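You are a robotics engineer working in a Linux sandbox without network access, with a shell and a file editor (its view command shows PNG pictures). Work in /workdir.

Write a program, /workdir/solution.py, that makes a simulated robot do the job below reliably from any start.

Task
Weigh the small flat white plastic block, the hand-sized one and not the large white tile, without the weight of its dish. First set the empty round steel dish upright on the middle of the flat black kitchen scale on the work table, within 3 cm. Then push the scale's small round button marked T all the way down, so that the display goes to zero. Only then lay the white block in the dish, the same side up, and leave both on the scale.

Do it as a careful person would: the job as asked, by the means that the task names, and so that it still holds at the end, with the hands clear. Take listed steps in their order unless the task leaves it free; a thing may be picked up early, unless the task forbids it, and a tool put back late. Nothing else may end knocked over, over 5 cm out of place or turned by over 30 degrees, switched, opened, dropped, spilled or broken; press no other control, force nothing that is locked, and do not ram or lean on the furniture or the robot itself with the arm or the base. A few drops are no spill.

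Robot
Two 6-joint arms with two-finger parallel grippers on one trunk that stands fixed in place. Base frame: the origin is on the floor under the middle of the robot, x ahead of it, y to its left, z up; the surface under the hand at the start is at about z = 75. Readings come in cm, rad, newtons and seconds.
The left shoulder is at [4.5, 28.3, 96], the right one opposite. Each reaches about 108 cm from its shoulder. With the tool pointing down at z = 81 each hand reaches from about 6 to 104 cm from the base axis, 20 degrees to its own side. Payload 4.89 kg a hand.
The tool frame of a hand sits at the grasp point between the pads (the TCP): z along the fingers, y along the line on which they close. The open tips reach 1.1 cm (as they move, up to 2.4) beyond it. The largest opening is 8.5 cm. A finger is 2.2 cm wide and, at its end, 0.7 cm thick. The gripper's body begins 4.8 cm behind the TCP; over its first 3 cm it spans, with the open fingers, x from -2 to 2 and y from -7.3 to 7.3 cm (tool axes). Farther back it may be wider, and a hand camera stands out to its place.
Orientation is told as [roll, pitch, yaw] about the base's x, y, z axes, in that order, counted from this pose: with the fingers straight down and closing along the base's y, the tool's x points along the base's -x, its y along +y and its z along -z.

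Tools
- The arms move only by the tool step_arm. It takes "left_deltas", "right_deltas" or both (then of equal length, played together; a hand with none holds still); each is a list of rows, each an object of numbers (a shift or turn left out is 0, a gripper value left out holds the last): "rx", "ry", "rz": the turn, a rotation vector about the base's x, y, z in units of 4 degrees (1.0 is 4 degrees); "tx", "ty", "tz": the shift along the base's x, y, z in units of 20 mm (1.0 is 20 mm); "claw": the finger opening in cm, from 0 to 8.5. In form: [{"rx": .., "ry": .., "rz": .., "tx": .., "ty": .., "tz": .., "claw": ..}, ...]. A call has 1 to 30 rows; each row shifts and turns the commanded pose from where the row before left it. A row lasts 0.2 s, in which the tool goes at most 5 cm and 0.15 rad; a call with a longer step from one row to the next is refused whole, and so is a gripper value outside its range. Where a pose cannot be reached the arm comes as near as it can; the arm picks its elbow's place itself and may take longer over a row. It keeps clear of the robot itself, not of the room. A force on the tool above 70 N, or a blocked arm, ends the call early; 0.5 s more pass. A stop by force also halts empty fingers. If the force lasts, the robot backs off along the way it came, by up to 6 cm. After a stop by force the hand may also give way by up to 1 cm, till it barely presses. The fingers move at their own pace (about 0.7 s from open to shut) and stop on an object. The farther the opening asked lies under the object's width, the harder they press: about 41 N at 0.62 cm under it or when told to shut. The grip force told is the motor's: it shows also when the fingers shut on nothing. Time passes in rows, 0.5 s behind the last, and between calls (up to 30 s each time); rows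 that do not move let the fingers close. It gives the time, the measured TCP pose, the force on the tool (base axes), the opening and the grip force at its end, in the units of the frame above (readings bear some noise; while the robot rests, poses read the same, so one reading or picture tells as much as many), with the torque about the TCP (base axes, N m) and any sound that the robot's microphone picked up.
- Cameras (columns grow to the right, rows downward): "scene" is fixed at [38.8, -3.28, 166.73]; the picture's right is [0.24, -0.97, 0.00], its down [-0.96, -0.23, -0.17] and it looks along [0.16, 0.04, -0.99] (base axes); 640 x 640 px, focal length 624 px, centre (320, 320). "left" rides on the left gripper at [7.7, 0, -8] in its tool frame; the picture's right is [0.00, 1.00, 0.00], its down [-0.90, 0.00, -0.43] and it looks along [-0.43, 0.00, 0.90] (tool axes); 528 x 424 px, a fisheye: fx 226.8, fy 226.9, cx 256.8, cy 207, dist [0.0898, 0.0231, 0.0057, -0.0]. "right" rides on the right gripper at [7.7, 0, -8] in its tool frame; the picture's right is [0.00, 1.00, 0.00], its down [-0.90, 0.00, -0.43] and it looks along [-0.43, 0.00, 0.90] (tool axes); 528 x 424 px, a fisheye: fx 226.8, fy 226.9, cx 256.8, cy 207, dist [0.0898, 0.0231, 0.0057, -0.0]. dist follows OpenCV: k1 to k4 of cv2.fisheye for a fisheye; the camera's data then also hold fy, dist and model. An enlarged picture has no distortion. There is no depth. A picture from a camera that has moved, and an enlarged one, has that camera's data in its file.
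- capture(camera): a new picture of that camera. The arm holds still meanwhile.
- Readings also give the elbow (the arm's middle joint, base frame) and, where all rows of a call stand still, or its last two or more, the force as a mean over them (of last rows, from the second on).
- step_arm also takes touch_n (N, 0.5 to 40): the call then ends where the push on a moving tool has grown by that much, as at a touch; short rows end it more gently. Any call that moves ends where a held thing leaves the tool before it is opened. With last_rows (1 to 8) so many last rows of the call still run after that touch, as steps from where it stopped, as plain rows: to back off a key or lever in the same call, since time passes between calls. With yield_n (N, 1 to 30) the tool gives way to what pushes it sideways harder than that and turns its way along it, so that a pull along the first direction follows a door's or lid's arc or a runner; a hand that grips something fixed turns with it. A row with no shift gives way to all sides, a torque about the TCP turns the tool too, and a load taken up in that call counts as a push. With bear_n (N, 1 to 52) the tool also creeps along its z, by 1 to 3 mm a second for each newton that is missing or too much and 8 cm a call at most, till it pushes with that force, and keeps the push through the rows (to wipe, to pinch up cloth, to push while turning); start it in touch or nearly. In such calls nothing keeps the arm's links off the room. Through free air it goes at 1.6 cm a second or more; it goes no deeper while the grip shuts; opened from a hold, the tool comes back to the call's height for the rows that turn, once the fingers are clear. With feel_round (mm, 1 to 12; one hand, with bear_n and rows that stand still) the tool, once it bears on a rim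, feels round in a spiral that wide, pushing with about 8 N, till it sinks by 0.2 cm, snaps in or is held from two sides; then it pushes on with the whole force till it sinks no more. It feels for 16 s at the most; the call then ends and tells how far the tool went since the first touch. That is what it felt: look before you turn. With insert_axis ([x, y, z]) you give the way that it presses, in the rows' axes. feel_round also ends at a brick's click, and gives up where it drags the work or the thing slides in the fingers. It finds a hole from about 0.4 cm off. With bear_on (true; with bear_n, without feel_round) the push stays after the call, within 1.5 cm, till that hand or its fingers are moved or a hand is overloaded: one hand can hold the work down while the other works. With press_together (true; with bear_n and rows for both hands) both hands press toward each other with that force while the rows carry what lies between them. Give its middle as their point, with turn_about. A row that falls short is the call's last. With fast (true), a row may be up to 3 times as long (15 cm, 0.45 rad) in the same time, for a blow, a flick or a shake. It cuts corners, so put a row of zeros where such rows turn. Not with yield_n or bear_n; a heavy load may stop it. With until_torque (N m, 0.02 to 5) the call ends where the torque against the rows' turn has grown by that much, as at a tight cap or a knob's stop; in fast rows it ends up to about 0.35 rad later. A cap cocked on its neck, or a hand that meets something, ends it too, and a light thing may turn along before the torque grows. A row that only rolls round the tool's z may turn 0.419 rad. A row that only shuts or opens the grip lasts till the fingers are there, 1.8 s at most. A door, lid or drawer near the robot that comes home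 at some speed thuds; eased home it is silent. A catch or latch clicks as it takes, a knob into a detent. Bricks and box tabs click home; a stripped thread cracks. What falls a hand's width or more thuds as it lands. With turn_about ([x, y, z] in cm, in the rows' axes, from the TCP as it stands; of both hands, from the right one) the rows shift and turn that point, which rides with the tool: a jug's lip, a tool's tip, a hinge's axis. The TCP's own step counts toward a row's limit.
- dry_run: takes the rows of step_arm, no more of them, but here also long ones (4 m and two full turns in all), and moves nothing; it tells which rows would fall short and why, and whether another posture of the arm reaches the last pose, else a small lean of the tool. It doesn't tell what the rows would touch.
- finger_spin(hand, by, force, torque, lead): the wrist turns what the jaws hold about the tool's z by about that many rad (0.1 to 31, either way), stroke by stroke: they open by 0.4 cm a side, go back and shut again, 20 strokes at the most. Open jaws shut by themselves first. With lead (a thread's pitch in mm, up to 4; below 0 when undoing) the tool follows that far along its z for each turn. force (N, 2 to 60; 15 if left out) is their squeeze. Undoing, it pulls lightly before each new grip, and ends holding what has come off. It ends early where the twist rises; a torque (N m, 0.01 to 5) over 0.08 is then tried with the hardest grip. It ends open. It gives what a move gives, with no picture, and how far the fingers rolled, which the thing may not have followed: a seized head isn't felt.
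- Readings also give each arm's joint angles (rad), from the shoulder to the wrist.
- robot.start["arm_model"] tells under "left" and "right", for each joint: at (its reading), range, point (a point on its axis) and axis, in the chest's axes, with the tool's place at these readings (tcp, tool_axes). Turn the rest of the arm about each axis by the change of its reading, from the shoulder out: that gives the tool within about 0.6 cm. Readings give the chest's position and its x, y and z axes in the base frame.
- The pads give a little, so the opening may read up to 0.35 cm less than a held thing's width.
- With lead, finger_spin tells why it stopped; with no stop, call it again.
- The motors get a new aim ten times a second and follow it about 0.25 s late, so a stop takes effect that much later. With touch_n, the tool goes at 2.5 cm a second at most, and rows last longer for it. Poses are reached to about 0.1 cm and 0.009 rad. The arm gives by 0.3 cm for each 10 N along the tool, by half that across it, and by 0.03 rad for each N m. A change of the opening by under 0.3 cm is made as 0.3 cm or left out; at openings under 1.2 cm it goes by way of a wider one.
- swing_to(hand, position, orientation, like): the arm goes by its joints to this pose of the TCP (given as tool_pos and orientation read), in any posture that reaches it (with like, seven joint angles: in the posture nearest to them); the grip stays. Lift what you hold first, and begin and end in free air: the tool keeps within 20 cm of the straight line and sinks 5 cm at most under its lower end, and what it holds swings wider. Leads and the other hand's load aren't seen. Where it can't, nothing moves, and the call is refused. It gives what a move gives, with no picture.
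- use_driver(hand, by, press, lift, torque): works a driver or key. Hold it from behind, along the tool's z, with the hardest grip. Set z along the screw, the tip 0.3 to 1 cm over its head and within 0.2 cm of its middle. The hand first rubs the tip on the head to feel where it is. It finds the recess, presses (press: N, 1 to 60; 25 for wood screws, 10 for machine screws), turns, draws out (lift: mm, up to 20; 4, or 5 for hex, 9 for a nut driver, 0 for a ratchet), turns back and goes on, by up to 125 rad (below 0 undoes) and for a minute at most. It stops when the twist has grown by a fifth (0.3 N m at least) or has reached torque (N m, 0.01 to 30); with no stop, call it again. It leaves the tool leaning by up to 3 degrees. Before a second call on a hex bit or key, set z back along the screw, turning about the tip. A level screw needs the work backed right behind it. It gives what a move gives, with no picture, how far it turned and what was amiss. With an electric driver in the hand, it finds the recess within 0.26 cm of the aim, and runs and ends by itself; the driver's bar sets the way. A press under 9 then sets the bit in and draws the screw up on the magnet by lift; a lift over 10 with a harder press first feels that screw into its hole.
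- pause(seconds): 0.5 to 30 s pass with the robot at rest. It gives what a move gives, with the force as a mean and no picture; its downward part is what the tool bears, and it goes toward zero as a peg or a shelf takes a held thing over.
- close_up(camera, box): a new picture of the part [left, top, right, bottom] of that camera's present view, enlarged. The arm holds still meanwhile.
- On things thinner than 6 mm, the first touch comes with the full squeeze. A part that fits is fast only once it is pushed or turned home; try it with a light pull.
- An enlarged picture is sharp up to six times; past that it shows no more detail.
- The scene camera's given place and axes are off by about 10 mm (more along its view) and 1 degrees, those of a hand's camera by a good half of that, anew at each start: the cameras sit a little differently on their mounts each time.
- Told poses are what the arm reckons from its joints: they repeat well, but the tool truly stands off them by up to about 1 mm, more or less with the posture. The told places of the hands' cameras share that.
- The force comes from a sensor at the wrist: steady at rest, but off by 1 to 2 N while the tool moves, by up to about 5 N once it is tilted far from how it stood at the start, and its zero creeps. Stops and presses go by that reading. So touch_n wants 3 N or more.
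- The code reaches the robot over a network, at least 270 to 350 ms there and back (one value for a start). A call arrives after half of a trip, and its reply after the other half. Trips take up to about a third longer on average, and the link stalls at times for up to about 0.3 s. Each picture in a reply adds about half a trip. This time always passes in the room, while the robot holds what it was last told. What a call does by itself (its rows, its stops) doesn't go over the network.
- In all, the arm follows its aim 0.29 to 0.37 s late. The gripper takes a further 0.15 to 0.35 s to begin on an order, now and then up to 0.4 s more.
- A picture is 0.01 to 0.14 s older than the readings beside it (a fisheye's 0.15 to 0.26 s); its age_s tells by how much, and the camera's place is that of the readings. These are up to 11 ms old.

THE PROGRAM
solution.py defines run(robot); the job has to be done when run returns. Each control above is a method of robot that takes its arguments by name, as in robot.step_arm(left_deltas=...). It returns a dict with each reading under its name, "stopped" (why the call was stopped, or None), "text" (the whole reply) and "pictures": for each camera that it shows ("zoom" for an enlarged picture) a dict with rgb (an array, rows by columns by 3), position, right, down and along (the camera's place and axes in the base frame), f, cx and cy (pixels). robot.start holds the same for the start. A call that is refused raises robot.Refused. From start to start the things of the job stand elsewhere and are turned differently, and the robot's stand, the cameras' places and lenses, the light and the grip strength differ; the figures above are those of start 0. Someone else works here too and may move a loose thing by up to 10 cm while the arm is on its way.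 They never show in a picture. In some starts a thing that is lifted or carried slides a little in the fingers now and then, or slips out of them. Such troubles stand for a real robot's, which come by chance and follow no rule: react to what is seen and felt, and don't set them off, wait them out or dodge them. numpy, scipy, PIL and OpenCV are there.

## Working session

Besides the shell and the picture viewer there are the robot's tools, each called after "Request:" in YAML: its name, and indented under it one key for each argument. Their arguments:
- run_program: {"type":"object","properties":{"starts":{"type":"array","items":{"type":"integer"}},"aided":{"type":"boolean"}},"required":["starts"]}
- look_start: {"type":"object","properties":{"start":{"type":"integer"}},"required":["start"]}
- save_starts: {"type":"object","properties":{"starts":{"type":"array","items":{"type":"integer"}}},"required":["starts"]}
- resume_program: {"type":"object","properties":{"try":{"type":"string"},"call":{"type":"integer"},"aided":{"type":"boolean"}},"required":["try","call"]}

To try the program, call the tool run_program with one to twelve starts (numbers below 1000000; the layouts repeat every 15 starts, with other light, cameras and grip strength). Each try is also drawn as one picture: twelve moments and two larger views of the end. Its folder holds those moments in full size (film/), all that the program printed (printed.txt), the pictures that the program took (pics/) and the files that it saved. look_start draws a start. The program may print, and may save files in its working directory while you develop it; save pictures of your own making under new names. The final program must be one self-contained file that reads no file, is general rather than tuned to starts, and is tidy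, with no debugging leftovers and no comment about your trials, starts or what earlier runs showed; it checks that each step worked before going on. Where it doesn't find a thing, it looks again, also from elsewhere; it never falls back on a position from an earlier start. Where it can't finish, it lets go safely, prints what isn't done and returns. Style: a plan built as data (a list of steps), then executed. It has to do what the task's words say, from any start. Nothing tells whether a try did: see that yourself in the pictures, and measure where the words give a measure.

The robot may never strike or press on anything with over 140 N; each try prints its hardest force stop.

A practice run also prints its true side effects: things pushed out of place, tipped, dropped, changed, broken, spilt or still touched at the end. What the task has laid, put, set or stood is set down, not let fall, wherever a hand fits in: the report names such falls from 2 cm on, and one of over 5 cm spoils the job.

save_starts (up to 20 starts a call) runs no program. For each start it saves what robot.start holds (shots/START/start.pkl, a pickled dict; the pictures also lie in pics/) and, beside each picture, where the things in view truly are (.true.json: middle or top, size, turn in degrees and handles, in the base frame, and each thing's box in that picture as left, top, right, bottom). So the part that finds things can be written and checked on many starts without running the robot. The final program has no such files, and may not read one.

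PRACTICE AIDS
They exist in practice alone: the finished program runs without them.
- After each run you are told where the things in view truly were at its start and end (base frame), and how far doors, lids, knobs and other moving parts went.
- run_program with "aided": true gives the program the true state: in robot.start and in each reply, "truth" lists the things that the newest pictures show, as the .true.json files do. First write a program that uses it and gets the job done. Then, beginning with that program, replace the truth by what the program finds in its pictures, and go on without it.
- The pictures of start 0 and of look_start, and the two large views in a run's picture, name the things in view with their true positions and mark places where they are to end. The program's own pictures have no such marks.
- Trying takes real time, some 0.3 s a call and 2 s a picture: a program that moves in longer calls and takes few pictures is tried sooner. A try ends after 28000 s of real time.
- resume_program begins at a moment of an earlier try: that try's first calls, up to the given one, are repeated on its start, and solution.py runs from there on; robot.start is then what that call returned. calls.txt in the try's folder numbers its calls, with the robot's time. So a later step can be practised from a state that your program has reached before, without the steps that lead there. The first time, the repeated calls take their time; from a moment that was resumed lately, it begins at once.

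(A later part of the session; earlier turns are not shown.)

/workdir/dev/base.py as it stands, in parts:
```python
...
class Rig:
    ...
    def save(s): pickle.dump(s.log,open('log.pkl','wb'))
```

```bash
cd /workdir && python3 - <<'E'
import glob, os
from PIL import Image, ImageDraw
runs=sorted(glob.glob('runs/01[89]_start*'))
W,H=396,318
m=Image.new('RGB',(W*5,H*3))
for i,r in enumerate(runs):
    ps=sorted(p for p in glob.glob(r+'/pics/*.png') if 'left' in p or 'right' in p)
    ps=[p for p in ps if not os.path.basename(p).startswith('000')]
    p=ps[-2]
    im=Image.open(p).convert('RGB').resize((W,H))
    ImageDraw.Draw(im).text((4,4),r[-4:]+' '+os.path.basename(p),fill=(255,255,0))
    m.paste(im,((i%5)*W,(i//5)*H))
    same=open(r+'/solution.py').read()==open('solution.py').read()
    print(r,same,open(r+'/printed.txt').read().strip().splitlines()[-1][:150])
m.save('dev/end_montage.png')
print(Image.open(runs[-1]+'/film.png').size)
E
```

```text
runs/018_start1005 True Done: the block lies in the dish on the tared scale.
runs/018_start1006 True Done: the block lies in the dish on the tared scale.
runs/018_start1007 True Done: the block lies in the dish on the tared scale.
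runs/018_start1008 True Done: the block lies in the dish on the tared scale.
runs/018_start1009 True Done: the block lies in the dish on the tared scale.
runs/018_start1010 True Done: the block lies in the dish on the tared scale.
runs/018_start1011 True Done: the block lies in the dish on the tared scale.
runs/018_start1012 True Done: the block lies in the dish on the tared scale.
runs/019_start1013 True Done: the block lies in the dish on the tared scale.
runs/019_start1014 True Done: the block lies in the dish on the tared scale.
runs/019_start1015 True Done: the block lies in the dish on the tared scale.
runs/019_start1016 True Done: the block lies in the dish on the tared scale.
runs/019_start1017 True Done: the block lies in the dish on the tared scale.
runs/019_start1018 True Done: the block lies in the dish on the tared scale.
runs/019_start1019 True Done: the block lies in the dish on the tared scale.
(1280, 1000)
```

View /workdir/dev/end_montage.png

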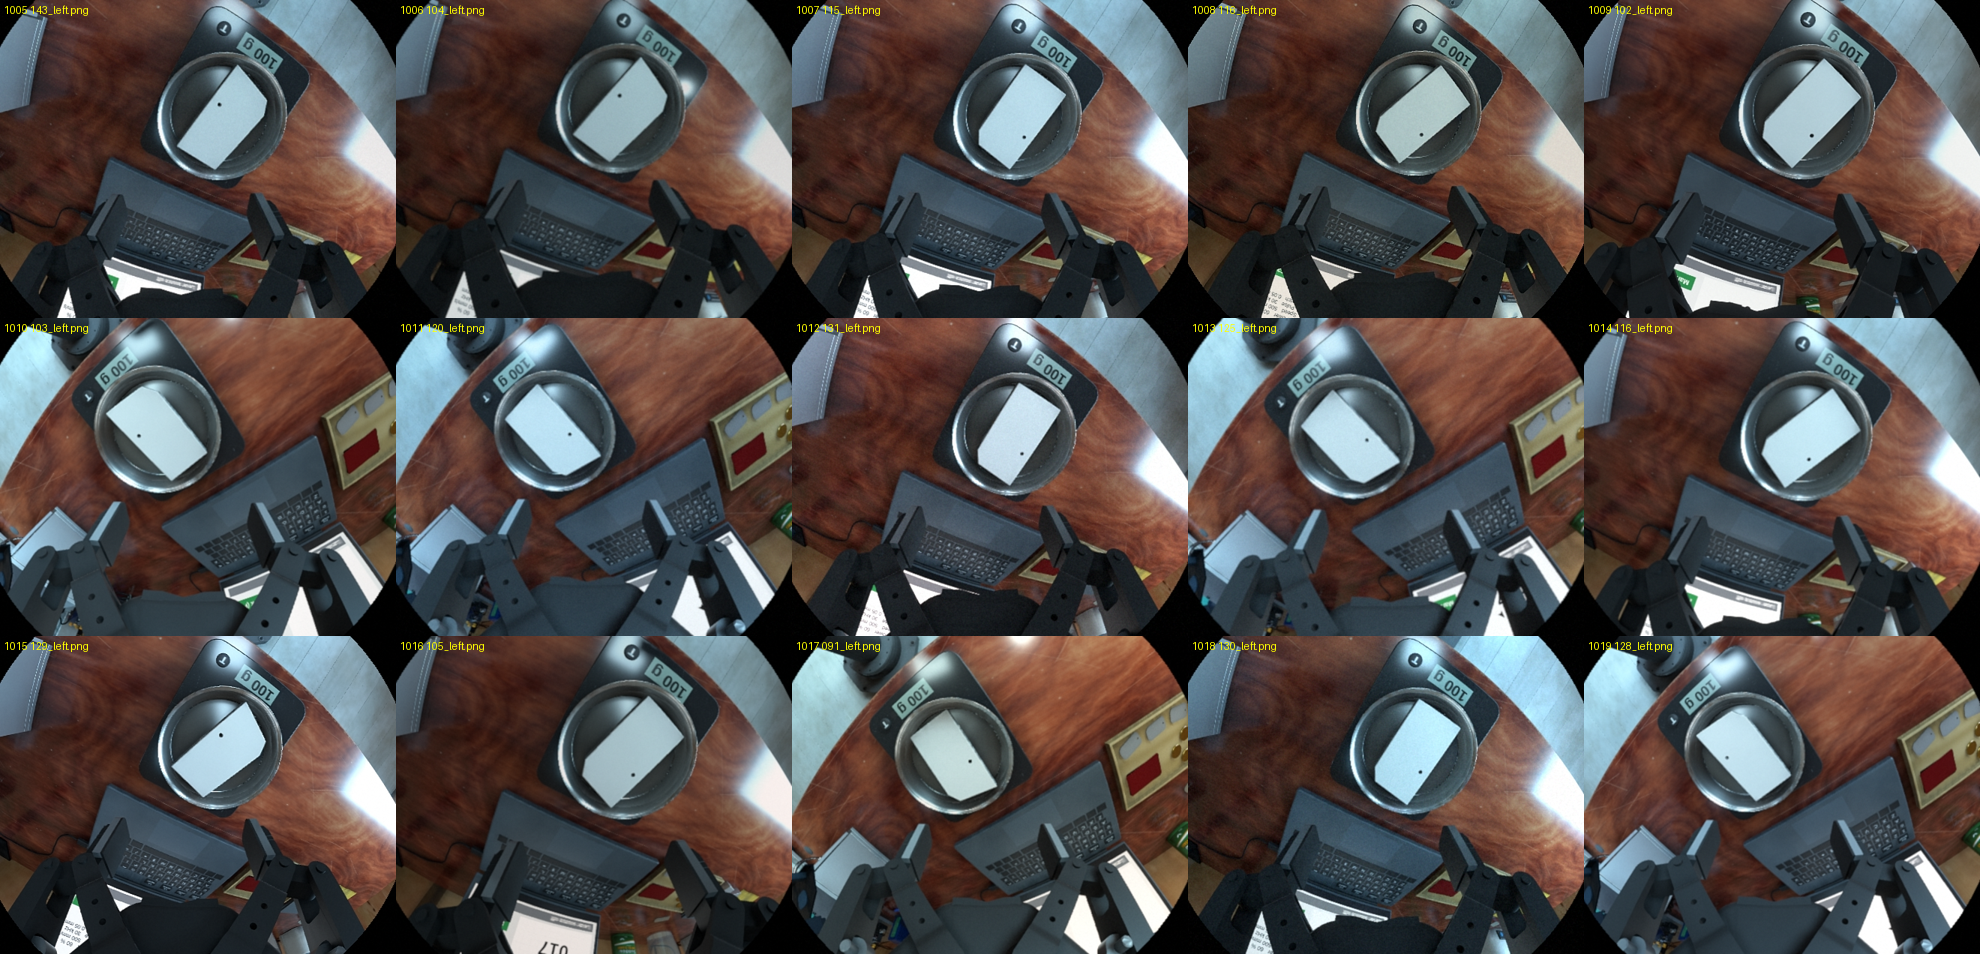

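View /workdir/runs/019_start1019/film.png

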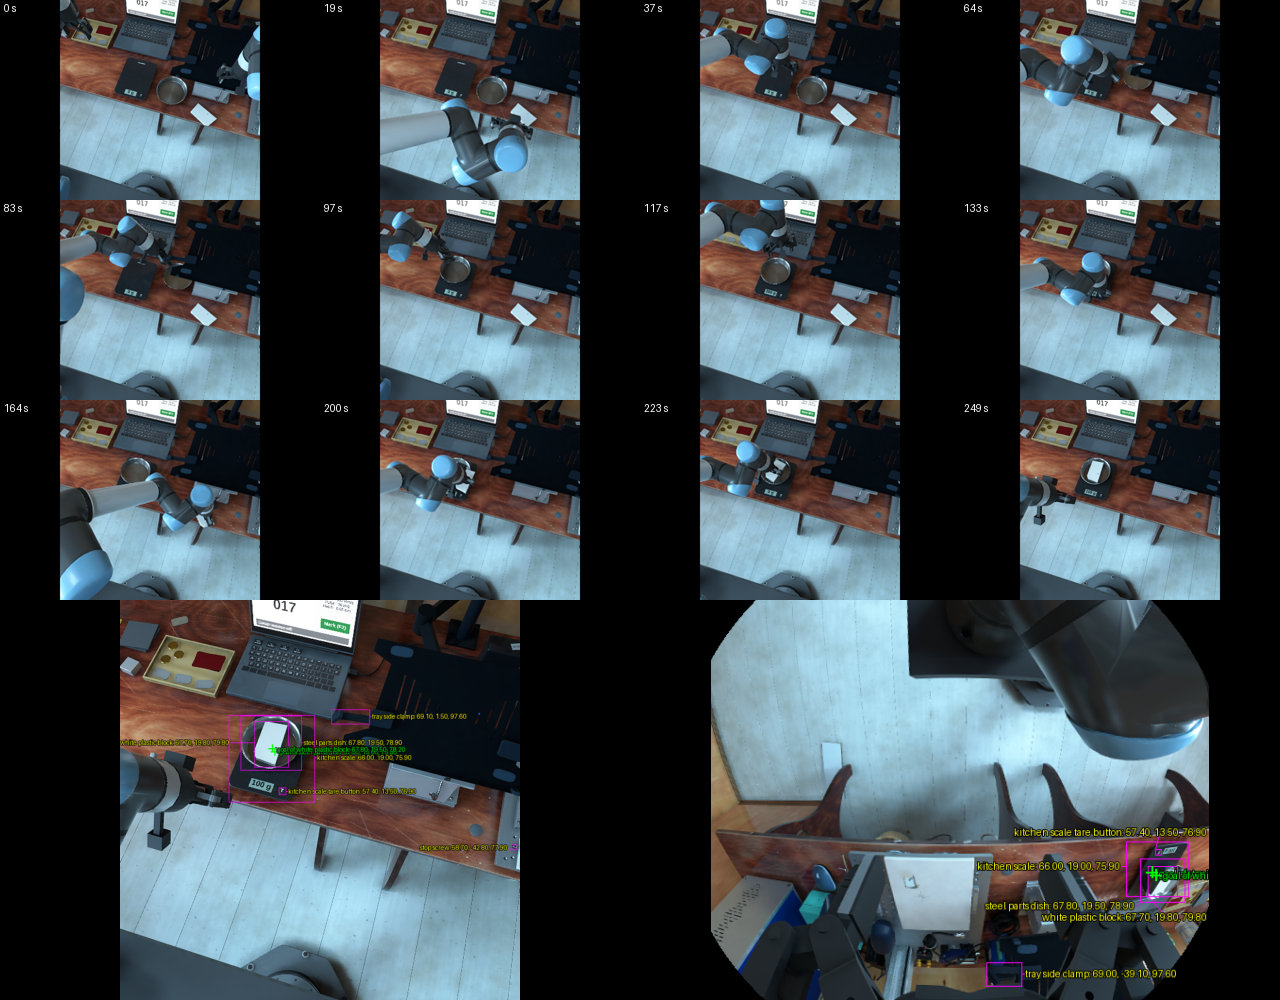

